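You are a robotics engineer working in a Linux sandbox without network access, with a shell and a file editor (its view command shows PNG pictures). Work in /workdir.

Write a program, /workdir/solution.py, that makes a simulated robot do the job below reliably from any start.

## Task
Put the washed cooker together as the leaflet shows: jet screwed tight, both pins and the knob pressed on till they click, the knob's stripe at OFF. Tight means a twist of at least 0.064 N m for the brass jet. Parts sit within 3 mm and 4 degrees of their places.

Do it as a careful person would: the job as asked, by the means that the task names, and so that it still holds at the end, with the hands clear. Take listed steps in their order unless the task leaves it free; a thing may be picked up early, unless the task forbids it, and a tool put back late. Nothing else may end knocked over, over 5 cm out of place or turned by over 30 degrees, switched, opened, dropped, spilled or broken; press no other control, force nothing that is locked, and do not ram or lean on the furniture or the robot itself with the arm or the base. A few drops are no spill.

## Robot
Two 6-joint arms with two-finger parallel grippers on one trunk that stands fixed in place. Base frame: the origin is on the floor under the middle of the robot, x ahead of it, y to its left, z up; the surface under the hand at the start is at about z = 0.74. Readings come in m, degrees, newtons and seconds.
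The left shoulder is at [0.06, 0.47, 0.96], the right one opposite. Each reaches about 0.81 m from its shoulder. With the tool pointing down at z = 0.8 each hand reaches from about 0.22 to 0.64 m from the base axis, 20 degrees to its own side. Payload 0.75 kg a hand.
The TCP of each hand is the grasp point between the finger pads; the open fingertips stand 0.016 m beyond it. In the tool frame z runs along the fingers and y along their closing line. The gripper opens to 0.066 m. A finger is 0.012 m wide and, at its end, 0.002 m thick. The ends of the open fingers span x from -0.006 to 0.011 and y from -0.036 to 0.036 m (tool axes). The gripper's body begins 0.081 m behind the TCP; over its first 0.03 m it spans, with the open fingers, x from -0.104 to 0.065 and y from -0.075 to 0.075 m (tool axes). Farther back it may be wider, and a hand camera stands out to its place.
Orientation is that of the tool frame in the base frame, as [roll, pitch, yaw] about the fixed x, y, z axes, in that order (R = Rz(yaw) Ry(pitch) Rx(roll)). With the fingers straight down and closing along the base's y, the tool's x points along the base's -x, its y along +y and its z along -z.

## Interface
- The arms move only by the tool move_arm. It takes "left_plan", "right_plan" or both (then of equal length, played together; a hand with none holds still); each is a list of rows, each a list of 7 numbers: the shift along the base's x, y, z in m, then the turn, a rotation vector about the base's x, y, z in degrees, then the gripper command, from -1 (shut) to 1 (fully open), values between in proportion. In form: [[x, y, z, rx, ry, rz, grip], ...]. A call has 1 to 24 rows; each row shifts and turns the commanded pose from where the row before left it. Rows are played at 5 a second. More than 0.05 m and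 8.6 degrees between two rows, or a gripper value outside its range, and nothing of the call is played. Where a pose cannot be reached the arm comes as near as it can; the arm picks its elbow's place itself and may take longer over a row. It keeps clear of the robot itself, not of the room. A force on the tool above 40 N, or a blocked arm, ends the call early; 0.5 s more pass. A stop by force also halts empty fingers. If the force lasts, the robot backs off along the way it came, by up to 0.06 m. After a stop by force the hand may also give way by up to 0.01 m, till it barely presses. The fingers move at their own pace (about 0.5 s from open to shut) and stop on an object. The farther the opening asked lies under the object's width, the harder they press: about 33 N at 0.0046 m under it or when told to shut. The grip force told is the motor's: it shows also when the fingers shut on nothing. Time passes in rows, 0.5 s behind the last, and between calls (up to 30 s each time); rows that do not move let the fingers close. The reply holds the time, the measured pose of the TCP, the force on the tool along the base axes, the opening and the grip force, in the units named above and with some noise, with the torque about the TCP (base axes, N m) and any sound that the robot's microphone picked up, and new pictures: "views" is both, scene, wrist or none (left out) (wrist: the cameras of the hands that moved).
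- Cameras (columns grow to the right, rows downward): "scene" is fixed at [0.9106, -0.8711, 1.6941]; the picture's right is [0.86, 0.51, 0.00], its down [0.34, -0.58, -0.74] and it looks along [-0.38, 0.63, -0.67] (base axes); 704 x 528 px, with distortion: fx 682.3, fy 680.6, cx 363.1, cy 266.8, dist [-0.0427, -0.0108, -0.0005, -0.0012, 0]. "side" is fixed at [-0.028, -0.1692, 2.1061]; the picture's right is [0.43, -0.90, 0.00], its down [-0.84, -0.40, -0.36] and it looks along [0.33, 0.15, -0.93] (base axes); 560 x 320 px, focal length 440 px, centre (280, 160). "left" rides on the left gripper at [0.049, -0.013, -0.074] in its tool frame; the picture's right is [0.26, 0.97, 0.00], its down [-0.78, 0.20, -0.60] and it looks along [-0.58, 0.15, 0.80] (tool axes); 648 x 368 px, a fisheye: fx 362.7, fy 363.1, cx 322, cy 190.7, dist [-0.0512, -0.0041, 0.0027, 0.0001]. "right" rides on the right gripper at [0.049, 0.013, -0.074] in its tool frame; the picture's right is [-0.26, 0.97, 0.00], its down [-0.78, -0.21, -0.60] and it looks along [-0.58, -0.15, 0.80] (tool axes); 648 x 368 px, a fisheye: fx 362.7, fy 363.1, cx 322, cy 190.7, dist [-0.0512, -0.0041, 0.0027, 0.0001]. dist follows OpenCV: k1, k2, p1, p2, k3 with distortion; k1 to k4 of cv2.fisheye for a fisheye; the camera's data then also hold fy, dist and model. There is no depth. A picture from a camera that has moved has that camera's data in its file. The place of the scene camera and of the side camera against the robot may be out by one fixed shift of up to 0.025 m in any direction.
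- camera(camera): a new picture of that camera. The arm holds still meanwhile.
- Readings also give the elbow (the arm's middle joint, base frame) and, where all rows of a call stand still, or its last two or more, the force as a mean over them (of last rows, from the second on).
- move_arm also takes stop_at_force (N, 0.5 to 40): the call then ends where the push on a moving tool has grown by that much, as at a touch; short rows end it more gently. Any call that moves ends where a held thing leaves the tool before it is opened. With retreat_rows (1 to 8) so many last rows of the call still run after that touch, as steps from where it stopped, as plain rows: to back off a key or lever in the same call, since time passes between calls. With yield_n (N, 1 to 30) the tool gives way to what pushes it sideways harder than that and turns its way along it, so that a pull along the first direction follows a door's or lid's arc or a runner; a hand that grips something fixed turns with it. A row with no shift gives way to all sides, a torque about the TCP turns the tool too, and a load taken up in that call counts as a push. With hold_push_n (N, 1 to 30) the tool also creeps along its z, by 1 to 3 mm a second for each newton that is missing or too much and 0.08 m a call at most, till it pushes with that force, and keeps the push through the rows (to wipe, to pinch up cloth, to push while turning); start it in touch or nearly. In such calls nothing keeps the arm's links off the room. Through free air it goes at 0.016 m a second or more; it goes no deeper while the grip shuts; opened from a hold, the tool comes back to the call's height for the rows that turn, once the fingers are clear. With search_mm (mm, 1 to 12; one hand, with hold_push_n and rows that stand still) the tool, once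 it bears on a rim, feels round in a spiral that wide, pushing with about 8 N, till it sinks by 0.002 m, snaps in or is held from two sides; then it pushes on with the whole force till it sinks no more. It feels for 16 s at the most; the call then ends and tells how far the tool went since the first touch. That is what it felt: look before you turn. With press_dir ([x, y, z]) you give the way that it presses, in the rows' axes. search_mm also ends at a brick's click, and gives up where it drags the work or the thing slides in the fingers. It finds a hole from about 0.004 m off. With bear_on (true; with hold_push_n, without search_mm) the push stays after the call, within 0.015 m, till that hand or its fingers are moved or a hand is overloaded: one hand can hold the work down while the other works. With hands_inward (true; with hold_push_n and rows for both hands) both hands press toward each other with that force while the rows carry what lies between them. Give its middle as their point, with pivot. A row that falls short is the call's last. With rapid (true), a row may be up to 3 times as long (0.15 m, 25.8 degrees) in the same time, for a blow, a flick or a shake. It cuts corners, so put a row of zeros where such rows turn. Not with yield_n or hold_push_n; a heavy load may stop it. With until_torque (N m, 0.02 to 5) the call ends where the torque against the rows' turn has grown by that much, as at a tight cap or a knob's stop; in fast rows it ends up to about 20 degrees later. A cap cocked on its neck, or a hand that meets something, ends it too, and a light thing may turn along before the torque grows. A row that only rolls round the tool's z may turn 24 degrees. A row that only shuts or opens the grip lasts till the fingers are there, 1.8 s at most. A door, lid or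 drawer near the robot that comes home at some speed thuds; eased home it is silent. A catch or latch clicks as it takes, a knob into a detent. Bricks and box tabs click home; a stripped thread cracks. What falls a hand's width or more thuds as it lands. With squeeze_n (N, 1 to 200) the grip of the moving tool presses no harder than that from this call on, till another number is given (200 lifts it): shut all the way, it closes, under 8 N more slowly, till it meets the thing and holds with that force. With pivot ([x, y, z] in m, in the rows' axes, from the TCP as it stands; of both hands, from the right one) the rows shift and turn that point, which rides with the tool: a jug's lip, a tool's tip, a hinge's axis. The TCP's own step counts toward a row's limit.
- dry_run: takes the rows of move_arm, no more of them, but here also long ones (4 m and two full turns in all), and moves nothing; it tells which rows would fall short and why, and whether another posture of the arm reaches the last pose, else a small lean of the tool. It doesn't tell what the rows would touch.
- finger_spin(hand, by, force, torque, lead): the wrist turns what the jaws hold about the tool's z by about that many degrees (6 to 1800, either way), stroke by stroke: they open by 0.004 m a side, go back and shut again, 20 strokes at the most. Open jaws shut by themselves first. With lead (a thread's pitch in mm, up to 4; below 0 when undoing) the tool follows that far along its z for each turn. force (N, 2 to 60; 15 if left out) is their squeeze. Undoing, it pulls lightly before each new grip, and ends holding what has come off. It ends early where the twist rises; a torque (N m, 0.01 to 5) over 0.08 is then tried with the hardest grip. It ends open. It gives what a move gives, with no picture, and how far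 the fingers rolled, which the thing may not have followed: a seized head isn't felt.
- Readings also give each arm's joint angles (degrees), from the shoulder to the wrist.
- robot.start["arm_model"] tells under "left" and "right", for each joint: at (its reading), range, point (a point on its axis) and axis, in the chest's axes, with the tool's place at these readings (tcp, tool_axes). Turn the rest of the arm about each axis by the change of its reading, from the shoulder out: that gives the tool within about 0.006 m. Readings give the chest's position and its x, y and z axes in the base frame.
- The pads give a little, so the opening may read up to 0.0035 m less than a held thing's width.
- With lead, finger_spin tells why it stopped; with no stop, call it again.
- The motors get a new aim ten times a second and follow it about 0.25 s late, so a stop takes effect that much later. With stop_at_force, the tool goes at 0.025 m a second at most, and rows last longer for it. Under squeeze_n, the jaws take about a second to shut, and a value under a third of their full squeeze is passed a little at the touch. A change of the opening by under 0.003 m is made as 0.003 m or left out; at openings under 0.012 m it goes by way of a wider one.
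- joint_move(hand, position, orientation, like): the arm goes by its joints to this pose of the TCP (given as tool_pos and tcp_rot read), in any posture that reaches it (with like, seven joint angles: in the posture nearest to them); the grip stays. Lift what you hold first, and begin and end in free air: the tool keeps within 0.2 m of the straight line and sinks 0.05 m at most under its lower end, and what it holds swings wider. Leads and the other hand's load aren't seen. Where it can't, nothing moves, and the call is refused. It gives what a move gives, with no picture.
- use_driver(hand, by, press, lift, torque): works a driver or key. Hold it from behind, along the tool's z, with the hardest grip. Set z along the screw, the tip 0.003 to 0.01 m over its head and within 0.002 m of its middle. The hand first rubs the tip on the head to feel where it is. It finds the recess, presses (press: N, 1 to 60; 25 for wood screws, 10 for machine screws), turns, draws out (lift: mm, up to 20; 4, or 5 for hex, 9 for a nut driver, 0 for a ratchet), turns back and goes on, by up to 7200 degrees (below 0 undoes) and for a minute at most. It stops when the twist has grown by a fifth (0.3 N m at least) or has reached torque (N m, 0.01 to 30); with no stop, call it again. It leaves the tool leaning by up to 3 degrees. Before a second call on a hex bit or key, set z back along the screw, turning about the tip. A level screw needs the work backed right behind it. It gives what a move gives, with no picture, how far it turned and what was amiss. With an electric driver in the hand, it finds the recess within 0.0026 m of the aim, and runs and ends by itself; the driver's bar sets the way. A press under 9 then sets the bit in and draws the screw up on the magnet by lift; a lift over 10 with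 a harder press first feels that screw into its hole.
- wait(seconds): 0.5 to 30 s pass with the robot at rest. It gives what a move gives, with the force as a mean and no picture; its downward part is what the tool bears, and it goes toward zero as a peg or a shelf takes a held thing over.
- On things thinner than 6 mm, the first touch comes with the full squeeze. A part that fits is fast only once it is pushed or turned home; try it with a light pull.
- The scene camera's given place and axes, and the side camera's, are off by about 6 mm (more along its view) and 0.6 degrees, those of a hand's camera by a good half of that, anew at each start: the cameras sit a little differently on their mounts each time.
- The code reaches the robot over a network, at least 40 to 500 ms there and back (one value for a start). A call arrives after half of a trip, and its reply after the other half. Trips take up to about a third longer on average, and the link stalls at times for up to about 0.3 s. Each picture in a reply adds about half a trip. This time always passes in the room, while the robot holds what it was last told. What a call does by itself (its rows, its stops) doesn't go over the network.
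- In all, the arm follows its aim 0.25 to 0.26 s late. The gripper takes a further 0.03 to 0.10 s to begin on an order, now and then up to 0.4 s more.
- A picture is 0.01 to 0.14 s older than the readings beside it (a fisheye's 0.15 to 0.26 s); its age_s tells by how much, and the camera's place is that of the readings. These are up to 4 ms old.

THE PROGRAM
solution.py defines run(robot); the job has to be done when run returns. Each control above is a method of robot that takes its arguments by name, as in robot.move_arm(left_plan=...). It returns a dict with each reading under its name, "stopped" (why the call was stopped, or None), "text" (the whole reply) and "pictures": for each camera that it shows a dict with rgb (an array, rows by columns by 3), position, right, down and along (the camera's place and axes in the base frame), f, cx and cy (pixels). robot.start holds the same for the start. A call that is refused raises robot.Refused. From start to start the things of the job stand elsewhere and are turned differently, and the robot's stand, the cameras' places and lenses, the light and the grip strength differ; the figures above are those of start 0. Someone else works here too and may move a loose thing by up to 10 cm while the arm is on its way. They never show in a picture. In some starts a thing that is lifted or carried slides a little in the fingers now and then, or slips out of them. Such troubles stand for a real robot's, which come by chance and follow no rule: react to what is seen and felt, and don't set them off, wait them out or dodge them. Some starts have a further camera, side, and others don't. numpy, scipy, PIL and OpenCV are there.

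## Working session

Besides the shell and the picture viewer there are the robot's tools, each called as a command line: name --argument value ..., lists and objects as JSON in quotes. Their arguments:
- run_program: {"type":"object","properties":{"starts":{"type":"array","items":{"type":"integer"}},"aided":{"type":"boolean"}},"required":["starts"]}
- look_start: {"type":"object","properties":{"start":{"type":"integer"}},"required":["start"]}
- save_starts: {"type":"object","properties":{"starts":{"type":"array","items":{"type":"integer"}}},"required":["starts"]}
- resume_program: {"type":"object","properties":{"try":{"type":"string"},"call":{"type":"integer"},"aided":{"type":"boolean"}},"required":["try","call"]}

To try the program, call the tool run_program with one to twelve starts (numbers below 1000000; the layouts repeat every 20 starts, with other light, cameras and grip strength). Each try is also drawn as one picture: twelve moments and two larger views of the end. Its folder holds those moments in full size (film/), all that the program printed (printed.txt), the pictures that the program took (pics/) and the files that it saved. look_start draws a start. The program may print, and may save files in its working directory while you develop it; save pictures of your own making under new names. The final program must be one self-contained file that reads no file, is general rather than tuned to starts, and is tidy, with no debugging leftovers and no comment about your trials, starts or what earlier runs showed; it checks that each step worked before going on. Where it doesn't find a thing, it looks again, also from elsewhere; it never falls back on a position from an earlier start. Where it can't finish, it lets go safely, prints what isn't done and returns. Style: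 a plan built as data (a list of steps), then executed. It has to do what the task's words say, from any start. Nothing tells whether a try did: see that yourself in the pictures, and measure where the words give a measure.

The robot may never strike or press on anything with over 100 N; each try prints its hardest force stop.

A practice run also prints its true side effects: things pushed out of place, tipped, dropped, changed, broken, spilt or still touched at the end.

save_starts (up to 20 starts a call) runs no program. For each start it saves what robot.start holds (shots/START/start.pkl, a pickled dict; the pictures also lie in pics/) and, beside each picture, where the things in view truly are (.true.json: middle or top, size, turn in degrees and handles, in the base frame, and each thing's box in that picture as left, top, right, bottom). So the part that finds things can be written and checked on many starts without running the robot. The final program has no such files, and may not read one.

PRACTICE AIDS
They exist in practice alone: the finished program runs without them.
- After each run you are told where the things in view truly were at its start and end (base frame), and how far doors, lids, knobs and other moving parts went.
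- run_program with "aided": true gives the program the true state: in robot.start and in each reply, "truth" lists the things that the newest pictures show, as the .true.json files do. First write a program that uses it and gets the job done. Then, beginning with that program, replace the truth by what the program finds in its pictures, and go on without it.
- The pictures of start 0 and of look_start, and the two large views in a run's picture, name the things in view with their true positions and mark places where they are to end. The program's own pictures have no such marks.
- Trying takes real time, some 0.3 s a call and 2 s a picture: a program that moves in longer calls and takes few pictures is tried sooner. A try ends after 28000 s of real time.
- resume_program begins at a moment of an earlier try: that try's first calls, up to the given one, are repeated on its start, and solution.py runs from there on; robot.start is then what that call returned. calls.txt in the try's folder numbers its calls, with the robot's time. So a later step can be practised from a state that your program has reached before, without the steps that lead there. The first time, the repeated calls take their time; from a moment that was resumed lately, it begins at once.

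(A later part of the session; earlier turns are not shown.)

```bash
cd /workdir; cat src/a_geometry.py src/b_shapes.py src/c_view.py
```

```text
import copy
from collections import Counter, namedtuple
from itertools import product

import cv2
import numpy as np
from scipy.optimize import least_squares
from scipy.spatial.transform import Rotation

MM = 0.001
DEG = np.pi / 180
UP = np.array([0.0, 0.0, 1.0])


class Setback(Exception):
    """An attempt at a step has failed."""


# ---------------------------------------------------------------- poses (4 x 4)

def frame(at=(0, 0, 0), axes=np.eye(3)):
    pose = np.eye(4)
    pose[:3, :3], pose[:3, 3] = axes, at
    return pose


def spin(rotvec):
    return cv2.Rodrigues(np.asarray(rotvec, float))[0]


def rotvec(axes):
    return Rotation.from_matrix(axes).as_rotvec()


def about(axis, degrees):
    return spin(np.eye(3)["xyz".index(axis)] * degrees * DEG)


def upright(at, yaw=0.0):
    return frame(at, about("z", yaw))


def inverse(pose):
    return frame(-pose[:3, :3].T @ pose[:3, 3], pose[:3, :3].T)


def carry(pose, points):
    return np.asarray(points, float) @ pose[:3, :3].T + pose[:3, 3]


def nudged(pose, twist):
    """The pose shifted by twist[:3] and turned about its own origin by twist[3:]."""
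    return frame(pose[:3, 3] + twist[:3], spin(twist[3:]) @ pose[:3, :3])


def shifted(pose, by):
    return frame(pose[:3, 3] + by, pose[:3, :3])


def gap(start, end):
    """The twist that takes one pose to another."""
    return np.r_[end[:3, 3] - start[:3, 3], rotvec(end[:3, :3] @ start[:3, :3].T)]


def heading(vector):
    return np.arctan2(vector[1], vector[0]) / DEG


def yaw_of(pose):
    return heading(pose[:3, 0])


def tilt_of(pose):
    return np.arccos(np.clip(pose[2, 2], -1, 1)) / DEG


def stands(pose):
    return tilt_of(pose) < 2


def lies(pose):
    return tilt_of(pose) > 60


def wrap(degrees, period=360):
    return (degrees + period / 2) % period - period / 2


def flat(vector):
    return float(np.hypot(vector[0], vector[1]))


def unit(vectors):
    return vectors / (np.linalg.norm(vectors, axis=-1, keepdims=True) + 1e-12)


def squared_up(axes):
    u, _, v = np.linalg.svd(np.array(axes, float))
    return u @ v


def spread(*sigmas):
    """Standard deviations of a pose: three in mm, three in degrees."""
    return np.array(sigmas, float) * ([MM] * 3 + [DEG] * 3)


def hinged(pose, point, shift_axes, turn_axes):
    """The six twists of a pose that shift it along some axes and turn it about others through a point."""
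    return np.block([[shift_axes, np.cross(turn_axes.T, pose[:3, 3] - point).T], [np.zeros((3, 3)), turn_axes]])


# ---------------------------------------------------------------- shapes (sizes in mm)

SKIN = 0.35 * MM


def line(a, b, step):
    """Points along a straight edge, and its direction at each."""
    count = max(1, int(np.linalg.norm(b - a) / step))
    return a + (b - a) * ((np.arange(count) + 0.5) / count)[:, None], np.tile(unit(b - a), (count, 1))


def slab(points, eye, low, high):
    """The stretch (0 to 1) of each sight line that runs between two heights."""
    if high - low < 2 * SKIN:
        return np.zeros((2, len(points)))
    rise = eye[2] - points[:, 2]
    rise = np.where(abs(rise) < 1e-9, 1e-9, rise)
    a, b = (low + SKIN - points[:, 2]) / rise, (high - SKIN - points[:, 2]) / rise
    return np.maximum(np.minimum(a, b), 0), np.minimum(np.maximum(a, b), 1)


class Round:
    """A disc, ring or cone. Rims: T and B are its top and bottom, t and b its bore's, S its sides."""

    def __init__(self, low, high, radius, bore=0, top=None, at=(0, 0), colour="grey", rims="TBtbS"):
        self.low, self.high, self.radius, self.bore = low * MM, high * MM, radius * MM, bore * MM
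        self.top = self.radius if top is None else top * MM
        self.at, self.colour, self.rims = np.r_[at, 0] * MM, colour, rims

    def circle(self, radius, height, step):
        count = int(np.clip(2 * np.pi * radius / step, 10, 72))
        angle = np.arange(count) * 2 * np.pi / count
        out = np.c_[np.cos(angle), np.sin(angle), np.zeros(count)]
        return self.at + radius * out + height * UP, np.cross(UP, out)

    def moved(self, by):
        twin = copy.copy(self)
        twin.at, twin.low, twin.high = self.at + by * [1, 1, 0], self.low + by[2], self.high + by[2]
        return twin

    def edges(self, eye, step):
        rims = dict(T=(self.top, self.high), B=(self.radius, self.low),
                    t=(self.bore, self.high), b=(self.bore, self.low))
        found = [self.circle(*rim, step) for key, rim in rims.items() if key in self.rims and rim[0]]
        away = eye - self.at
        if "S" in self.rims and flat(away) > 1.5 * self.radius:
            for side in (-1, 1):
                out = about("z", heading(away) + side * np.arccos(self.radius / flat(away)) / DEG)[:, 0]
                found.append(line(self.at + self.radius * out + self.low * UP,
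                                  self.at + self.top * out + self.high * UP, step))
        return found

    def skin(self, step):
        levels = (0.25, 0.75)
        top = [self.circle(self.bore + k * (self.top - self.bore), self.high, step)[0] for k in levels]
        wall = [self.circle(self.radius + k * (self.top - self.radius),
                            self.low + k * (self.high - self.low), step)[0] for k in levels]
        return np.vstack(top + wall)

    def distance(self, points):
        out = np.linalg.norm((points - self.at)[:, :2], axis=1)
        return np.max([out - self.radius, self.bore - out, points[:, 2] - self.high, self.low - points[:, 2]], 0)

    def hides(self, points, eye):
        first, last = slab(points, eye, self.low, self.high)
        start, way = (points - self.at)[:, :2], (eye - points)[:, :2]
        nearest = np.clip(-(start * way).sum(1) / ((way * way).sum(1) + 1e-12), first, last)
        near, a, b = (np.linalg.norm(start + way * t[:, None], axis=1) for t in (nearest, first, last))
        return (first < last) & (near < min(self.radius, self.top) - SKIN) & (np.maximum(a, b) > self.bore + SKIN)


class Prism:
    """An upright prism on a convex outline that runs anticlockwise."""

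    def __init__(self, low, high, outline, colour="grey", rims="TBS"):
        self.low, self.high, self.colour, self.rims = low * MM, high * MM, colour, rims
        self.corners = np.c_[outline, np.zeros(len(outline))] * MM
        self.next, self.radius = np.roll(self.corners, -1, 0), np.linalg.norm(self.corners, axis=1).max()

    def moved(self, by):
        return Prism((self.low + by[2]) / MM, (self.high + by[2]) / MM, (self.corners + by)[:, :2] / MM, self.colour, self.rims)

    def edges(self, eye, step):
        found = []
        for a, b in zip(self.corners, self.next):
            low, high = self.low * UP, self.high * UP
            ends = dict(T=(a + high, b + high), B=(a + low, b + low), S=(a + low, a + high))
            found += [line(*ends[key], max(step, np.linalg.norm(b - a) / 40)) for key in self.rims]
        return found

    def skin(self, step):
        middle = self.corners.mean(0)
        rim = np.vstack([line(a, b, step)[0] for a, b in zip(self.corners, self.next)])
        return np.vstack([(rim + middle) / 2 + self.high * UP, rim + (self.low + self.high) / 2 * UP])

    def distance(self, points):
        sides = [(points - a) @ unit(np.cross(b - a, UP)) for a, b in zip(self.corners, self.next)]
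        return np.max(sides + [points[:, 2] - self.high, self.low - points[:, 2]], 0)

    def hides(self, points, eye):
        first, last = slab(points, eye, self.low, self.high)
        for a, b in zip(self.corners, self.next):
            out = unit(np.cross(b - a, UP))
            outside, rate = (points - a) @ out + SKIN, (eye - points) @ out
            crossing = -outside / np.where(abs(rate) < 1e-9, 1e-9, rate)
            first = np.where(rate < 0, np.maximum(first, crossing), first)
            last = np.where(rate < 0, last, np.minimum(last, crossing))
        return first < last


def box(x0, x1, y0, y1, yaw=0):
    return np.array([(x0, y0), (x1, y0), (x1, y1), (x0, y1)]) @ about("z", yaw)[:2, :2].T


def polygon(radius, sides):
    return np.array([about("z", k * 360 / sides)[:2, 0] * radius for k in range(sides)])


def hidden(solids, pose, points, eye):
    """Which points the solids, standing at pose, hide from the eye."""
    back = inverse(pose)
    points, eye = carry(back, points), carry(back, eye)
    return np.any([solid.hides(points, eye) for solid in solids], 0)


def outline(solids, pose, eye, step):
    """The visible edges of the solids, in their own frame: points and directions."""
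    eye = carry(inverse(pose), eye)
    edges = [edge for solid in solids for edge in solid.edges(eye, step)]
    points, ways = (np.vstack(column) for column in zip(*edges))
    seen = np.flatnonzero(~hidden(solids, np.eye(4), points, eye))
    if lies(pose):      # rims that are seen edge-on would count many times over
        cells = np.round(points[seen] @ np.linalg.svd(eye[None])[2][1:].T / step)
        seen = seen[np.unique(cells, axis=0, return_index=True)[1]]
    return points[seen], ways[seen]


# ---------------------------------------------------------------- pictures

# One finger in the tool frame (mm; y counts from its inner face): its crisp edges, and its bulk.
FINGER_EDGES = np.array([[(7.2, 0, 15.5), (-0.9, 0, 15.5)],
                         [(-2.5, 0.2, 13.1), (-11.3, 2.6, -11.6)],
                         [(8.3, 3.2, 13.9), (11.7, 9.8, -2.4)]]) * MM
FINGER_BULK = [np.array(points) * MM for points in (
    [(8, 0, 15.5), (8, 2.6, 15.5), (-1.7, 0, 15.5), (-1.7, 2.6, 15.5), (16, 18, -22),
     (17, 0, -48), (17, 24, -48), (-24, 6, -48), (-24, 24, -48)],
    [(10 + 12 * np.cos(a), y, -44 + 12 * np.sin(a)) for a in np.arange(12) * np.pi / 6 for y in (8, 38)],
    [(x, y, -48) for x in (-30, 5) for y in (10, 55)])]

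# For each colour: the least and the most yellowness, redness and brightness that it shows.
COLOURS = dict(brass=[(0.125, 0, 0.2), (1, 0.13, 2)], copper=[(0.03, 0.12, 0.1), (0.16, 1, 2)],
               red=[(-0.06, 0.09, 0.1), (0.04, 1, 2)], white=[(-0.05, -0.05, 0.72), (0.05, 0.04, 2)],
               grey=[(-0.06, -0.06, 0.25), (0.04, 0.03, 0.92)], black=[(-0.08, -0.08, -1), (0.05, 0.04, 0.6)],
               shade=[(-0.08, -0.08, -1), (0.12, 0.1, 0.64)], enamel=[(-0.08, -0.08, -1), (0.05, 0.04, 0.85)])


def on_fingers(points, opening):
    """Points of one finger, laid on both."""
    return [(points + [0, opening / 2, 0]) * [1, side, 1] for side in (1, -1)]


def sample(image, pixels):
    """The image at these pixels, and 0 outside it."""
    grid = np.asarray(pixels, np.float32).reshape(-1, 2)
    count = len(grid)
    grid = np.pad(grid, ((0, -count % 256), (0, 0))).reshape(-1, 256, 2)
    values = cv2.remap(image, grid, None, cv2.INTER_LINEAR)
    return values.reshape(-1, *image.shape[2:])[:count].reshape(*np.shape(pixels)[:-1], *image.shape[2:])


class View:
    """A picture of a hand's fisheye camera, taken from a known pose."""

    def __init__(self, picture, pose):
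        self.picture, self.rgb, self.pose = picture, picture["rgb"], pose
        self.focal = np.array([picture["f"], picture["fy"]])
        self.centre = np.array([picture["cx"], picture["cy"]])
        self.dist = np.array(picture["dist"][:4])
        self.image = cv2.GaussianBlur(self.rgb.astype(np.float32), (0, 0), 0.7)
        self.free = np.pad(np.ones(np.array(self.rgb.shape[:2]) - 4, np.float32), 2)
        self.blockers, self.maps = [], {}

    @property
    def eye(self):
        return self.pose[:3, 3]

    def bend(self, angle):
        return 1 + angle ** 2 * np.polyval(self.dist[::-1], angle ** 2)

    def project(self, points):
        local = (points - self.eye) @ self.pose[:3, :3]
        off = np.hypot(local[..., 0], local[..., 1]) + 1e-12
        angle = np.minimum(np.arctan2(off, local[..., 2]), 1.5)
        return local[..., :2] * (angle * self.bend(angle) / off)[..., None] * self.focal + self.centre

    def ray(self, pixels):
        off = (np.asarray(pixels, float) - self.centre) / self.focal
        angle = bent = np.linalg.norm(off, axis=-1, keepdims=True) + 1e-12
        for _ in range(8):
            angle = bent / self.bend(angle)
        return np.concatenate([off / bent * np.sin(angle), np.cos(angle)], -1) @ self.pose[:3, :3].T

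    def on_level(self, pixels, height):
        ray = self.ray(pixels)
        return self.eye + ray * ((height - self.eye[2]) / np.minimum(ray[..., 2:], -1e-3))

    def mask_fingers(self, tool, opening):
        for bulk in FINGER_BULK:
            for finger in on_fingers(bulk, opening):
                between = np.linspace(0, 1, 9)[:, None, None, None]
                cloud = (finger[:, None] * between + finger[None] * (1 - between)).reshape(-1, 3)
                hull = cv2.convexHull(np.round(self.project(carry(tool, cloud))).astype(np.int32))
                cv2.fillConvexPoly(self.free, hull, 0)
                cv2.polylines(self.free, [hull], True, 0, 4)

    def sees(self, points):
        seen = sample(self.free, self.project(points)) > 0.99
        for solids, pose in self.blockers:
            seen &= ~hidden(solids, pose, points, self.eye)
        return seen

    def across(self, points, ways):
        """Where edge points fall in the picture, and the direction across each edge."""
        pixels = self.project(points)
        along = unit(self.project(points + ways * 0.1 * MM) - pixels)
        return pixels, along[..., ::-1] * [1, -1]

    def find_edges(self, pixels, normals, reach):
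        """For each point: how far along its normal the likeliest edge lies, and how clear it is."""
        steps = np.arange(-reach - 1.5, reach + 1.51, 0.5)
        comb = pixels[:, None] + normals[:, None] * steps[:, None]
        along = (normals[:, ::-1] * [1, -1])[:, None]
        profile = sum(sample(self.image, comb + k * along) for k in (-1, 0, 1)) / 3
        free = sample(self.free, comb) > 0.99
        slope = np.linalg.norm(profile[:, 2:] - profile[:, :-2], axis=2)
        slope *= 140 / (40 + (profile[:, 2:] + profile[:, :-2]).mean(2) / 2)
        left, middle, right = slope[:, :-2], slope[:, 1:-1], slope[:, 2:]
        peak = (middle >= left) & (middle > right) & free[:, :-4] & free[:, 4:]
        merit = peak * np.minimum(middle, 25 + middle / 10) * np.exp(-(steps[2:-2] / reach) ** 2)
        best = np.arange(len(pixels)), merit.argmax(1)
        curve = np.minimum(left[best] - 2 * middle[best] + right[best], -1e-6)
        offset = steps[2:-2][best[1]] + np.clip(0.25 * (left[best] - right[best]) / curve, -0.25, 0.25)
        return offset, np.clip((middle[best] - 3) / 10, 0, 1) * peak[best]

    def grain(self, blur):
        """The direction and strength of the picture's edges, spread over blur pixels."""
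        if blur not in self.maps:
            gain = 17 / (40 + self.image.mean(2, keepdims=True))
            dx, dy = (cv2.Sobel(self.image, -1, *order) * gain for order in ((1, 0), (0, 1)))
            grain = np.dstack([(dx * dx - dy * dy).sum(2), 2 * (dx * dy).sum(2)])
            grain *= (self.free / ((dx * dx + dy * dy).sum(2) + 50))[..., None]
            self.maps[blur] = cv2.GaussianBlur(grain, (0, 0), blur)
        return self.maps[blur]

    def scan(self, points, ways, shifts, blur):
        """For each shift of these edges: how well the picture's edges run along them, to within blur pixels."""
        x, y = self.across(points + shifts.mean(0), ways)[1].T
        grain = sample(self.grain(blur), self.project(points + shifts[:, None]))
        return (grain * np.c_[x * x - y * y, 2 * x * y]).sum(2).mean(1)

    def clutter(self, points):
        """How much of the picture at these points is edges, from 0 to 1."""
        return (np.linalg.norm(sample(self.grain(1.6), self.project(points)), axis=1) * self.sees(points)).mean()

    def hue(self, colour):
        red, green, blue = self.image.transpose(2, 0, 1)
        total = red + green + blue + 20
        tones = np.dstack([(green - blue) / total, (red - green) / total, total / np.percentile(total, 90)])
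        low, high = np.array(COLOURS[colour])
        return np.clip(np.minimum(tones - low, high - tones) / [0.03, 0.03, 0.2] + 0.5, 0, 1).prod(2)

    def dots(self):
        """How clearly each pixel has a small dark spot beside it."""
        found = 0
        for blur in (1.3, 2.6):
            smooth = cv2.GaussianBlur(np.log(self.image.mean(2) + 30), (0, 0), blur)
            xx, yy, xy = (cv2.Sobel(smooth, -1, *order) for order in ((2, 0), (0, 2), (1, 1)))
            found = np.maximum(found, (xx + yy - np.hypot(xx - yy, 2 * xy)) * blur ** 2)
        return cv2.dilate(np.clip(2.5 * found - 0.4, 0, 1) * cv2.erode(self.free, np.ones((7, 7))), np.ones((15, 15)))

    def tint(self, colour):
        """How well each pixel has this colour, from 0 to 1."""
        if colour not in self.maps:
            self.maps[colour] = ((self.dots() if colour == "dotted" else self.hue(colour)) * self.free).astype(np.float32)
        return self.maps[colour]

    def colour_match(self, solids, pose, shifts=np.zeros((1, 3))):
        """For each shift of the solids: how well the picture has their colours."""
        found, shown = 0, 1e-3
        for solid in solids:
            if solid.colour:
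                points = carry(pose, solid.skin(max(3 * MM, solid.radius / 2)))
                points = points[~hidden(solids, pose, points, self.eye)]
                if len(points):
                    pixels = self.project(points + shifts[:, None])
                    found = found + sample(self.tint(solid.colour), pixels).sum(1)
                    shown = shown + sample(self.free, pixels).sum(1)
        return found / shown + np.zeros(len(shifts))


class Fit:
    """A shape's pose as pictures show it."""

    def __init__(self, pose, matched=0.0, expected=0, information=None):
        self.pose, self.matched, self.expected, self.information = pose, matched, expected, information
        self.share = self.merit = matched / max(expected, 12)


def fit_edges(views, edges_of, pose, sigma, reaches, start=None):
    """Moves a shape till its edges lie on those in the pictures; sigma is how far the pose may be off.

    edges_of(view, pose) gives the edges that should show; reaches are the search widths in pixels.
    """
    sigma = np.asarray(sigma)
    loose = sigma if sigma.ndim == 2 else np.diag(sigma)
    twist = np.zeros(6) if start is None else np.linalg.lstsq(loose, gap(pose, start), rcond=None)[0]
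    fit = Fit(pose)
    for reach in reaches:
        now = nudged(pose, loose @ twist)
        offsets, weights, slopes = [], [], []
        for view in views:
            points, ways = edges_of(view, now)
            points, ways = carry(now, points), ways @ now[:3, :3].T
            seen = view.sees(points)
            if not seen.any():
                continue
            points = points[seen]
            pixels, normals = view.across(points, ways[seen])
            offset, weight = view.find_edges(pixels, normals, reach)
            rate = np.stack([((view.project(points + 0.1 * MM * axis) - pixels) * normals).sum(1)
                             for axis in np.eye(3)], 1) / (0.1 * MM)
            offsets.append(offset)
            weights.append(weight)
            slopes.append(np.c_[rate, np.cross(points - now[:3, 3], rate)])
        if not offsets:
            return Fit(pose)
        offset, weight, slope = np.concatenate(offsets), np.concatenate(weights), np.vstack(slopes)
        scale, step = max(reach / 4, 0.7), np.zeros(6)
        for soft in (3, 2, 1.5, 1, 1):
            miss = offset - slope @ loose @ step
            trust = weight / (1 + (miss / (soft * scale)) ** 2) / (1.5 * scale) ** 2
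            information = slope.T @ (slope * trust[:, None])
            step = np.linalg.solve(loose.T @ information @ loose + np.eye(6),
                                   loose.T @ slope.T @ (trust * offset) - twist)
        miss = offset - slope @ loose @ step
        twist = twist + step
        fit = Fit(nudged(pose, loose @ twist), (weight * np.exp(-miss ** 2 / 2)).sum(), len(miss), information)
    return fit


def edges_of(solids):
    def edges(view, pose):
        pixel = np.linalg.norm(view.eye - pose[:3, 3]) / view.focal[0]
        return outline(solids, pose, view.eye, 3.5 * pixel)
    return edges


def fit_shape(views, solids, pose, sigma, reaches=(6, 4, 3, 2.5, 2), start=None):
    return fit_edges(views, edges_of(solids), pose, sigma, reaches, start)


def lattice(step, *halves):
    """Shifts, step apart, out to these half widths along x, y and z."""
    ticks = [np.arange(-int(half / step), int(half / step) + 1) * step for half in halves]
    return np.stack(np.meshgrid(*ticks), -1).reshape(-1, 3)


def peaks(places, scores, apart, count):
    """Indices of the best scores whose places lie apart."""
    scores, found = np.array(scores, float), []
    while len(found) < count and np.isfinite(scores).any():
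        found.append(scores.argmax())
        scores[np.linalg.norm(places - places[found[-1]], axis=1) < apart] = -np.inf
    return found
```

```bash
cd /workdir; cat src/d_arm.py src/e_parts.py src/f_survey.py
```

```text
# ---------------------------------------------------------------- the arms

JOINTS = [0, 1, 3, 4, 5, 6]
STIFFNESS = np.array([43, 290, 240, 10.4, 40, 10.4])        # N m / rad
FRICTION = np.array([0.3, 0.6, 0.28, 0.2, 0.2, 0.4]) * DEG  # how far a moving joint trails its command
FADE = np.array([0.5, 1, 1, 1, 1, 1])                       # the soft waist loses that lead when it stops
FULL_OPENING = 66 * MM
REACH = 0.588                                               # shoulder to wrist, the elbow still bent
HAND = 0.2                                                  # wrist to TCP
SIGHT = np.array([14, 0, 15]) * MM                          # tool frame: a point amid the camera's free view
# How far the arm may differ from its readings: its height, joint zeros, joint sag per N m, the tool's seat.
ERROR_SIZE = np.r_[4 * MM, np.array([1, 1, 3, 3, 3, 0.08, 0.15, 0.5]) * DEG, spread(1.5, 1.5, 1.5, 0.3, 0.3, 0.3)]


def hand_axes(azimuth, lean=0.0):
    """Fingers down, leaning toward the azimuth; they close across it, level."""
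    return about("z", azimuth) @ about("y", 180 - lean)


class Chain:
    """An arm's kinematics, as read or corrected by its calibrated errors."""

    def __init__(self, model, chest):
        self.zero = np.array(model["at"])[JOINTS] * DEG
        self.limits = np.array(model["range"])[JOINTS] * DEG
        self.axes = unit(np.array(model["axis"])[JOINTS])
        self.points = np.array(model["point"])[JOINTS] + chest
        self.tool = frame(np.array(model["tcp"]) + chest, squared_up(model["tool_axes"]).T)
        self.shoulder = self.points[1]

    def links(self, joints):
        pose, axes, points = np.eye(4), [], []
        for axis, point, angle in zip(self.axes, self.points, joints - self.zero):
            axes.append(pose[:3, :3] @ axis)
            points.append(carry(pose, point))
            turn = spin(axis * angle)
            pose = pose @ frame(point - turn @ point, turn)
        pose, axes, points = pose @ self.tool, np.array(axes), np.array(points)
        return pose, np.c_[np.cross(axes, pose[:3, 3] - points), axes].T, points

    def weight_torques(self, joints):
        """Roughly what the arm's weight puts on the shoulder, the elbow and the wrist."""
        pose, jacobian, points = self.links(joints)
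        masses = [(points[1] + points[2]) / 2, points[3], (points[4] + pose[:3, 3]) / 2]
        return np.array([sum(np.cross(mass - points[joint], -8.5 * UP) @ jacobian[3:, joint] for mass in masses[k:])
                         for k, joint in enumerate((1, 2, 4))])

    def pose(self, joints, errors=None):
        if errors is None:
            return self.links(joints)[0]
        true = joints + np.r_[0, errors[1:6]]
        true[[1, 2, 4]] += errors[6:9] * self.weight_torques(joints)
        return shifted(self.links(true)[0], errors[0] * UP) @ frame(errors[9:12], spin(errors[12:]))

    def triangle(self, wrist):
        """The arm's bearing, the upper arm's rise and the elbow's angle that put the wrist at this point."""
        upper, fore = np.linalg.norm(np.diff(self.points[[1, 2, 4]], axis=0), axis=1)
        way = wrist - self.shoulder
        span = np.clip(np.linalg.norm(way), 0.05, 0.99 * (upper + fore))
        return np.array([heading(way) * DEG * self.axes[0, 2],
                         -np.arctan2(way[2], flat(way)) - np.arccos((upper ** 2 + span ** 2 - fore ** 2) / (2 * upper * span)),
                         -np.arccos((upper ** 2 + fore ** 2 - span ** 2) / (2 * upper * fore))])

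    def within_limits(self, joints, margin):
        return np.all((joints > self.limits[:, 0] + margin) & (joints < self.limits[:, 1] - margin))

    def estimate(self, pose):
        """The joints of a faultless arm for this pose of the tool, elbow up and wrist bent down."""
        joints = np.zeros(6)
        joints[:3] = self.zero[:3] + self.triangle(pose[:3, 3] - HAND * pose[:3, 2]) - self.triangle(self.points[4])
        straight, jacobian, _ = self.links(joints)
        basis = np.c_[jacobian[3:, 3], jacobian[3:, 4], np.cross(jacobian[3:, 3], jacobian[3:, 4])]
        joints[3:] = Rotation.from_matrix(basis.T @ pose[:3, :3] @ straight[:3, :3].T @ basis).as_euler("XYX")
        return joints

    def solve(self, pose, errors):
        """The joints that put the tool at this pose in spite of the errors; None if there are none."""
        joints = self.estimate(pose)
        for _ in range(15):
            miss = gap(self.pose(joints, errors), pose)
            if np.linalg.norm(miss) < 2e-5:
                bent = joints[2] > 20 * DEG and joints[4] > 8 * DEG
                return joints if bent and self.within_limits(joints, 3 * DEG) else None
            jacobian = self.links(joints)[1]
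            step = np.linalg.solve(jacobian.T @ jacobian + 1e-6 * np.eye(6), jacobian.T @ miss)
            joints = joints + step * min(1, 0.3 / abs(step).max())
            joints[2] = max(joints[2], 15 * DEG)
        return None


class Arm:
    """One arm and its camera. Poses are true ones; the joints are steered to make up for their errors."""

    def __init__(self, robot, side):
        self.robot, self.side = robot, side
        self.chain = Chain(robot.start["arm_model"][side], np.array(robot.start["chest position"]))
        self.errors, self.sounds = np.zeros(15), []
        self.read(robot.start)
        picture = robot.start["pictures"][side]
        camera = frame(picture["position"], squared_up([picture[k] for k in ("right", "down", "along")]).T)
        self.mount = inverse(self.chain.pose(self.joints)) @ camera
        self.grip = FULL_OPENING
        self.bias = np.array([0, -0.3, -0.2, 0, 0, 0]) * DEG     # what the command needs beyond friction and push
        self.drag, self.push = np.zeros(6), np.zeros(6)
        self.take_command()

    def read(self, reply):
        self.reply = reply
        coarse = np.array(reply[self.side + "_joint angles"])[JOINTS] * DEG
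        told = frame(reply[self.side + "_tool_pos"],
                     Rotation.from_euler("xyz", reply[self.side + "_tcp_rot"], degrees=True).as_matrix())
        pose, jacobian, _ = self.chain.links(coarse)
        trust = 1 / spread(0.06, 0.06, 0.06, 0.04, 0.04, 0.04)
        self.joints = coarse + np.linalg.lstsq(np.r_[jacobian * trust[:, None], np.eye(6) / (0.04 * DEG)],
                                               np.r_[gap(pose, told) * trust, np.zeros(6)], rcond=None)[0]
        self.opening = reply[self.side + "_opening"]
        self.sounds += [sound for sound in ("snap", "click", "pop") if sound in str(reply.get("heard"))]

    def call(self, control, **arguments):
        try:
            return getattr(self.robot, control)(**arguments)
        except self.robot.Refused as refusal:
            raise Setback(f"the robot refused: {refusal}") from None

    @property
    def tool(self):
        return self.chain.pose(self.joints, self.errors)

    @property
    def aim(self):
        return self.chain.pose(self.goal, self.errors)

    def take_command(self):
        """Sets the robot's commanded pose to a known one, where the hand is now (in free air)."""
        joints, pose = self.joints, self.chain.pose(self.joints + self.bias)
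        position = np.round(pose[:3, 3], 4)
        angles = np.round(Rotation.from_matrix(pose[:3, :3]).as_euler("xyz", degrees=True), 1)
        self.read(self.call("joint_move", hand=self.side, position=position.tolist(), orientation=angles.tolist(),
                            like=np.insert(joints / DEG, 2, 0).tolist()))
        self.command = frame(position, Rotation.from_euler("xyz", angles, degrees=True).as_matrix())
        self.goal, self.adrift = joints, False

    def play(self, route, push=None, **options):
        """Takes the joints along a route, a row a point, while the hand's push grows to the given wrench."""
        grip = float(np.clip(2 * self.grip / FULL_OPENING - 1, -1, 1))
        pushes = np.linspace(self.push, np.zeros(6) if push is None else push, len(route) + 1)[1:]
        rows, poses = [], [self.command]
        for joints, self.push in zip(route, pushes):
            self.drag = np.clip(FADE * self.drag + (joints - self.goal) / (0.1 * DEG), -1, 1)
            self.goal = joints
            bend = self.chain.links(joints)[1].T @ self.push / STIFFNESS
            pose = self.chain.pose(joints + self.bias + FRICTION * self.drag + bend)
            size = gap(poses[-1], pose)
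            pieces = int(max(np.linalg.norm(size[:3]) / 0.045, np.linalg.norm(size[3:]) / (8 * DEG))) + 1
            for left in range(pieces, 0, -1):
                twist = gap(poses[-1], pose) / left
                row = np.r_[np.round(twist[:3], 4), np.round(twist[3:] / DEG, 1)]
                poses.append(nudged(poses[-1], row * ([1] * 3 + [DEG] * 3)))
                rows.append(row.tolist() + [grip])
        for first in range(0, len(rows), 24):
            self.read(self.call("move_arm", **{self.side + "_plan": rows[first:first + 24]}, **options))
            self.command = poses[min(first + 24, len(rows))]
            if self.reply["stopped"] or "out of reach" in self.reply["text"]:
                self.goal, self.command = self.joints, self.chain.pose(self.joints + self.bias)
                self.drag, self.push, self.adrift = np.zeros(6), np.zeros(6), True
                raise Setback(self.reply["stopped"] or f"the {self.side} arm fell short")

    def solve(self, pose):
        return self.chain.solve(pose, self.errors)

    def route(self, poses, step, start=None):
        """Joints that take the TCP along straight lines through these poses, step apart."""
        route = [self.goal if start is None else start]
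        for pose in poses:
            first, last = route[-1], self.solve(pose)
            if last is None:
                raise Setback(f"the {self.side} arm cannot reach {np.round(pose[:3, 3], 3)}")
            here = self.chain.pose(first, self.errors)
            twist = gap(here, pose)
            count = 1 + int(max(np.linalg.norm(twist[:3]) / step, np.linalg.norm(twist[3:]) / min(8 * step, 7 * DEG),
                                abs(last - first).max() / (9 * DEG)))
            for share in np.arange(1, count) / count:
                blend = first + share * (last - first)
                axes = self.chain.pose(blend, self.errors)[:3, :3]
                straight = self.solve(frame(here[:3, 3] + share * twist[:3], axes))
                route.append(blend if straight is None else straight)
            route.append(last)
        return route[1:]

    def move(self, *poses, step=25 * MM, linger=0):
        route = self.route(poses, step)
        self.play(route + route[-1:] * linger)

    def rest(self, rows=1, **options):
        self.play([self.goal] * rows, **{"push": self.push, **options})

    def set_grip(self, opening, **options):
        self.grip = opening
        self.rest(3, **options)

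    def swoop(self, pose, *onward):
        """Comes down onto a pose at a slant, always the same way so that friction repeats, and goes on."""
        aside = about("z", self.azimuth(pose[:3, 3])) @ [-7 * MM, 8 * MM, 15 * MM]
        route = self.route([shifted(pose, aside)], 12 * MM)
        route += self.route([pose], 2.5 * MM, route[-1])
        self.play(route + (self.route(onward, 1.2 * MM, route[-1]) or route[-1:] * 2))

    def settle(self, pose, within=1.5 * MM, least=1):
        """Swoops onto a pose in free air and trims the commands, till the pose is met."""
        weights = np.array([1, 1, 1, HAND, HAND, HAND])
        for attempt in range(1, 8):
            self.swoop(pose)
            miss = gap(self.tool, pose) * weights
            good = flat(miss) < within and abs(miss[2]) < 1.5 * within and flat(miss[3:]) < DEG * HAND
            if good and least == 1:
                return
            jacobian = self.chain.links(self.joints)[1] * weights[:, None]
            step = np.linalg.solve(jacobian.T @ jacobian + 0.02 ** 2 * np.eye(6), jacobian.T @ miss)
            gain = np.clip(np.linalg.norm(miss[:3]) / (3 * MM), 0.9 / attempt, 0.9)
            self.bias = np.clip(self.bias + gain * step, -3 * DEG, 3 * DEG)
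            if good and attempt >= least:
                return

    def sink(self, pose, beyond=0.0):
        """Comes straight down onto a pose, or beyond it, trimming the drift. Tells how high over it the hand stops."""
        trim, height = np.zeros(3), self.tool[2, 3] - pose[2, 3]
        for level in np.linspace(height, -beyond, 2 + int(abs(height + beyond) / (4 * MM)))[1:]:
            self.move(shifted(pose, level * UP + trim), step=1.5 * MM)
            miss = pose[:3, 3] + level * UP - self.tool[:3, 3]
            if miss[2] < -5 * MM:
                break
            trim = np.clip(trim + 0.7 * miss * (abs(miss) > 0.6 * MM), -3 * MM, 3 * MM)
        return self.tool[2, 3] - pose[2, 3]

    def rise(self, height):
        self.move(shifted(self.aim, height * UP), step=6 * MM)

    def relax(self):
        """Stops pressing on what the hand touches."""
        self.goal, self.drag = self.joints, np.zeros(6)
        self.rest(2, push=None)

    def azimuth(self, point):
        return heading(point - self.chain.shoulder)

    def stretch(self, pose):
        return np.linalg.norm(pose[:3, 3] - HAND * pose[:3, 2] - self.chain.shoulder)

    def reaches(self, pose, margin=0.0):
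        """Whether the arm takes this pose with its elbow and its wrist still well bent."""
        if self.stretch(pose) > REACH - margin:
            return False
        joints = self.chain.estimate(pose)
        return (joints[4] > 22 * DEG and abs(joints[[3, 5]]).max() < 150 * DEG
                and self.chain.within_limits(joints, 8 * DEG))

    def viewpoint(self, point, distance, lean=0, aside=0, roll=0):
        """A pose from which the camera sees the point just clear of the fingertips, leaning more if it must."""
        eye = self.mount[:3, 3]
        for more in range(lean, 56, 3):
            axes = about("z", self.azimuth(point) + aside) @ about("x", roll) @ hand_axes(0, more)
            pose = frame(point - axes @ (eye + unit(SIGHT - eye) * distance), axes)
            if self.reaches(pose, 8 * MM):
                return pose
        return None

    def look(self):
        view = View(self.call("camera", camera=self.side)["pictures"][self.side], self.tool @ self.mount)
        view.tool, view.joints, view.opening = self.tool, self.joints, self.opening
        view.mask_fingers(view.tool, view.opening)
        return view


# ---------------------------------------------------------------- the cooker and its parts (mm)

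TABLE = 0.74
TRAY, BLOCK = TABLE + 4 * MM, TABLE + 9 * MM    # where the feet of the parts and of the pins stand
COOKER_TOP = TABLE + 69.5 * MM
WHITE_SOCKET, COPPER_SOCKET, SPINDLE = (-37, 37), (-37, -37), (-130, -88.3)
# The cooker's frame lies on its top, in the middle of the burner; x points to the back and to OFF.
BURNER = [Round(0, 3.6, 62.1, bore=37, rims="TB"), Round(0, 2.8, 62, bore=36, rims="t"),
          Round(-17.3, 0, 62, bore=35.15, rims="b"), Round(-17.1, -11.4, 9, rims="TBS")]
TOP = Prism(0, 0, box(-171.7, 104.3, -138, 138), rims="T")
COOKER = BURNER + [
    TOP, Round(-11.4, -3.6, 2.5, rims="S"),
    Round(0.4, 4.3, 8.15, at=SPINDLE, rims="TB"), Round(4.3, 18.5, 3, at=SPINDLE, rims="S"),
    Round(18.5, 19.7, 3, top=1.9, at=SPINDLE, rims="T")] + [
    solid for at in (WHITE_SOCKET, COPPER_SOCKET) for solid in (Round(4.6, 11.45, 6.65, bore=2.7, at=at, rims="BtS"),
                                                                Round(11.45, 12, 6.9, bore=3.8, at=at, rims="T"))]
BODY = [Prism(-68, -18, box(-172, 105, -147, 147)), Round(-18, 0, 140, bore=36), Prism(-18, 0, box(-172, -40, -140, 140))]
WORK_PLACE = np.array([0.48, 0, COOKER_TOP])
# Distance (mm), lean, azimuth and roll (degrees) of the hand for the pictures that calibrate an arm.
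CALIBRATION_VIEWS = [(300, 0, 0, 0), (330, 24, 0, 0), (240, 0, -30, 10), (220, 36, -28, 0), (190, 0, 0, -12),
                     (230, 0, 30, 0), (220, 36, 28, 0), (180, 39, 0, 0), (165, 0, 0, 8)]


class Part:
    """A loose part. Its frame lies under its middle; seat is that point on the finished cooker.

    entry is its height over the seat where it can first meet the cooker, width its size between the fingers, and
    period the turn after which it looks the same (0 if it is round). The fingertips go tip over its foot, aside and
    ahead of its axis, at one of its turns. swing and dip are the hand's moves at the seat; play is the seat's.
    """

    def __init__(self, name, side, solids, seat, entry, width, tip, period=0, turns=range(0, 360, 12), aside=0, ahead=0,
                 stands=TRAY, swing=0, dip=0, play=3):
        self.name, self.side, self.solids, self.period, self.stands = name, side, solids, period, stands
        self.seat, self.entry, self.width, self.tip = np.array(seat) * MM, entry * MM, width * MM, tip * MM
        self.turns, self.aside, self.ahead = turns, aside * MM, ahead * MM
        self.swing, self.dip, self.play = swing, dip, play
        self.opening = min(self.width + 16 * MM, FULL_OPENING)
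        self.height = max(solid.high for solid in solids)
        self.radius = max(solid.radius for solid in solids)
        self.slender = self.height > 2 * self.radius

    def middle(self, pose):
        return carry(pose, self.height / 2 * UP)

    def bottom(self, pose):
        """The height of its lowest point."""
        return pose[2, 3] - self.radius * np.sin(tilt_of(pose) * DEG)

    def fills(self, opening):
        """Whether shut fingers with this opening may be holding it."""
        return max(self.width - 5 * MM, 0.3 * MM) < opening < self.width + 2.5 * MM


JET = Part("brass jet", "right", [
    Prism(0, 16.7, polygon(7.5, 6), "brass"), Round(16.7, 20, 6.5, top=3.8, colour="brass", rims="T")],
    seat=(0, 0, -9.5), entry=6.6, width=13, tip=4, period=60, turns=range(0, 360, 60), swing=36)
TUBE = Part("mixing tube", "right", [
    Round(0, 1.7, 12.5, bore=11.2, colour=None, rims="Bb"), Round(1.7, 33.4, 12.5, bore=9.5, colour=None, rims="TtbS"),
    Round(16, 17.4, 12.5, bore=12.4, colour="dotted", rims=""), Round(33.4, 33.4, 7, colour="shade", rims="")],
    seat=(0, 0, -17.4), entry=27, width=25, tip=19)
SENSOR = Part("flame sensor", "left", [
    Round(0, 7.2, 2.5, colour=None, rims="BS"), Round(7.2, 22.7, 4.3, colour="copper"),
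    Round(22.7, 32, 2.1, top=1.1, colour="copper", rims="S")],
    seat=(*COPPER_SOCKET, 5), entry=7, width=8.6, tip=11, stands=BLOCK, play=0.3)
SPARK = Part("spark pin", "left", [
    Round(0, 7.9, 2.5, colour=None, rims="BS"), Round(7.9, 23.3, 5.25, colour="white"),
    Round(23.3, 32, 0.7, colour=None, rims="S")],
    seat=(*WHITE_SOCKET, 5), entry=7, width=10, tip=11, stands=BLOCK, play=0.3)
HEAD = Part("burner head", "right", [
    Round(0, 7, 33, bore=13, colour=None, rims=""), Round(7, 10.8, 41.7, bore=12.8, rims="Tt"),
    Round(10.8, 21, 23.7, bore=12.8, rims="TB"), Round(21, 23.2, 23.7, top=22.5, bore=13, rims="Tt")],
    seat=(0, 0, -2.6), entry=34, width=47, tip=13)
CROWN = Part("burner crown", "right", [
    Round(0.5, 2.95, 37.2, bore=25, colour=None, rims="TBb"), Round(2.95, 8.3, 37.2, 25, 28.9, colour="brass", rims="T"),
    Round(8.3, 20.6, 29.05, bore=24.9, colour=None, rims="TS"), Round(20.6, 21.1, 29.05, 24.9, 28.5, colour="brass", rims="t")],
    seat=(0, 0, 8.3), entry=22, width=58, tip=9)
CAP = Part("burner cap", "right", [
    Round(0, 6.2, 21, colour=None, rims=""), Round(6.2, 12.4, 29.5, colour=None, rims="TB"),
    Round(12.4, 15.4, 29.5, top=27.4, colour="enamel", rims="T")],
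    seat=(0, 0, 23), entry=6, width=59, tip=5)
RING = Part("drip ring", "right", [
    Round(0, 17, 87.2, bore=84.7, rims="TBtS"), Round(0, 1.4, 85, bore=63.2, rims="Tt")],
    seat=(0, 0, 0), entry=39, width=2, tip=4.5, aside=86)
COLLAR = Part("knob collar", "left", [
    Round(0, 2, 24.7, bore=11, colour=None, rims="B"), Round(2, 6.7, 25, bore=9, colour="red", rims="Tb"),
    Round(6.7, 9.2, 25, top=23.3, bore=8.85, colour="red", rims="Tt")],
    seat=(*SPINDLE, 0), entry=21, width=50, tip=2)
KNOB = Part("knob", "left", [
    Round(0, 9.8, 18.8, colour="black"), Prism(9.8, 24.5, box(-18.3, 18.3, -5.2, 5.2), "black"),
    Prism(24.5, 24.5, box(4.3, 16.8, -1.9, 1.9), "white", rims="T")],
    seat=(*SPINDLE, 9.2), entry=11, width=10.4, tip=13, period=360, turns=(0, 180))
SUPPORT = Part("pan support", "left", [Round(0.5, 10.9, 93.9, bore=88.6, colour="black", rims="TBtb")] + [
    solid for yaw in range(0, 360, 90) for solid in (Prism(48, 59.5, box(40, 98.5, -2.7, 2.7, yaw), "black"),
                                                     Prism(3, 48, box(90.5, 98.5, -2.7, 2.7, yaw), None, rims="S"))],
    seat=(0, 0, 0), entry=19, width=5.4, tip=44, period=90, turns=(0, 90, 180, 270), ahead=-48, dip=6)
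PARTS = [RING, SUPPORT, HEAD, CROWN, CAP, COLLAR, KNOB, TUBE, JET, SENSOR, SPARK]


# ---------------------------------------------------------------- calibration

def fit_mount(views, mount):
    """The camera's true place on the hand, from pictures of its own fingers."""
    def finger_edges(view, _):
        edges = [line(*ends, 1.3 * MM) for finger in on_fingers(FINGER_EDGES, view.opening) for ends in finger]
        return [np.vstack(column) for column in zip(*edges)]

    bare = [View(view.picture, mount) for view in views]
    for view, taken in zip(bare, views):
        view.opening = taken.opening
    shifts = lattice(1.2 * MM, 10 * MM, 10 * MM, 22 * MM) @ mount[:3, :3].T
    loose = np.kron(np.eye(2), mount[:3, :3]) * spread(2.5, 2.5, 5, 0.12, 0.12, 0.12)
    scores = sum(view.scan(*finger_edges(view, None), shifts, 2.5) for view in bare)
    fits = [fit_edges(bare, finger_edges, np.eye(4), loose, (5, 4, 3, 2, 2), start=frame(shifts[k]))
            for k in peaks(shifts, scores, 2.5 * MM, 6)]
    best = max(fits, key=lambda fit: fit.matched)
    return inverse(best.pose) @ mount


def redness(colours):
    return (colours[..., 0] - colours[..., 1]) / (colours.sum(-1) + 30)


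def spot_cooker(view, near, within):
    """Looks for the cooker in one picture: first its well, then the copper socket beside it."""
    guesses = []
    for tile in lattice(60 * MM, within + 29 * MM, within + 29 * MM, 0):
        pose = upright(near + tile)
        points, ways = outline(BURNER, pose, view.eye, 5 * MM)
        shifts = lattice(2.5 * MM, 30 * MM, 30 * MM, 0)
        for lift in (-12, 0, 12):
            lifted = shifts + unit(view.eye - pose[:3, 3]) * lift * MM
            scores = view.scan(carry(pose, points), ways, lifted, 2.5)
            guesses.append(np.r_[pose[:3, 3] + lifted[scores.argmax()], scores.max()])
    guesses, fits = np.array(guesses), []
    for k in peaks(guesses[:, :3], guesses[:, 3], 8 * MM, 4):
        poses = [upright(guesses[k, :3], yaw) for yaw in range(0, 360, 3)]
        sockets = np.array([carry(pose, np.r_[COPPER_SOCKET, 9] * MM) for pose in poses])
        smooth = cv2.GaussianBlur(view.image * view.free[..., None], (0, 0), 4)
        pose = poses[redness(sample(smooth, view.project(sockets))).argmax()]
        fits.append(fit_shape([view], COOKER, pose, spread(8, 8, 8, 2, 2, 3), (10, 8, 8, 6, 6, 4, 4, 3, 2)))
    return max(fits, key=lambda fit: fit.matched)


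class Survey:
    """Where the cooker stands for one arm and how that arm errs, fitted to its sightings of the cooker."""

    def __init__(self, arm):
        self.arm, self.sightings, self.cooker = arm, [], None

    def add(self, view, fit):
        lever = np.eye(6)
        lever[:3, 3:] = np.cross(fit.pose[:3, 3] - view.tool[:3, 3], np.eye(3))
        noise = lever @ np.diag(spread(0.25, 0.25, 0.25, 0.07, 0.07, 0.07) ** 2) @ lever.T
        weights = np.linalg.inv(np.linalg.cholesky(np.linalg.inv(fit.information + np.eye(6)) + noise))
        self.sightings.append((view.joints, inverse(view.tool) @ fit.pose, weights))

        def cooker(x):
            return upright([x[15], x[16], COOKER_TOP], x[17])

        def misses(x):
            seen = [weights @ gap(cooker(x), self.arm.chain.pose(joints, x[:15]) @ relative)
                    for joints, relative, weights in self.sightings]
            return np.concatenate([miss / (1 + miss @ miss / 25) ** 0.25 for miss in seen] + [x[:15] / ERROR_SIZE])

        start = np.r_[self.arm.errors, fit.pose[:2, 3], yaw_of(fit.pose)]
        result = least_squares(misses, start, x_scale=np.r_[ERROR_SIZE, 5 * MM, 5 * MM, 1], max_nfev=15)
        self.arm.errors, self.cooker, self.misses = result.x[:15], cooker(result.x), result.fun

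    def sight(self, view):
        """Adds what a picture shows of the cooker, if it does."""
        fit = Fit(None)
        if len(self.sightings) >= 2:
            fit = fit_shape([view], COOKER, self.cooker, spread(4, 4, 4, 1, 1, 1), (8, 6, 4, 3, 2, 2))
        if fit.share < 0.5:
            near = (WORK_PLACE, 150 * MM) if self.cooker is None else (self.cooker[:3, 3], 50 * MM)
            fit = max(fit, spot_cooker(view, *near), key=lambda fit: fit.matched)
        if fit.share > 0.4 and fit.matched > 100:
            self.add(view, fit)

    @property
    def sound(self):
        """Whether enough sightings agree with each other."""
        return len(self.sightings) >= 6 and np.sqrt(np.mean(self.misses[:-15] ** 2)) < 1.5
```

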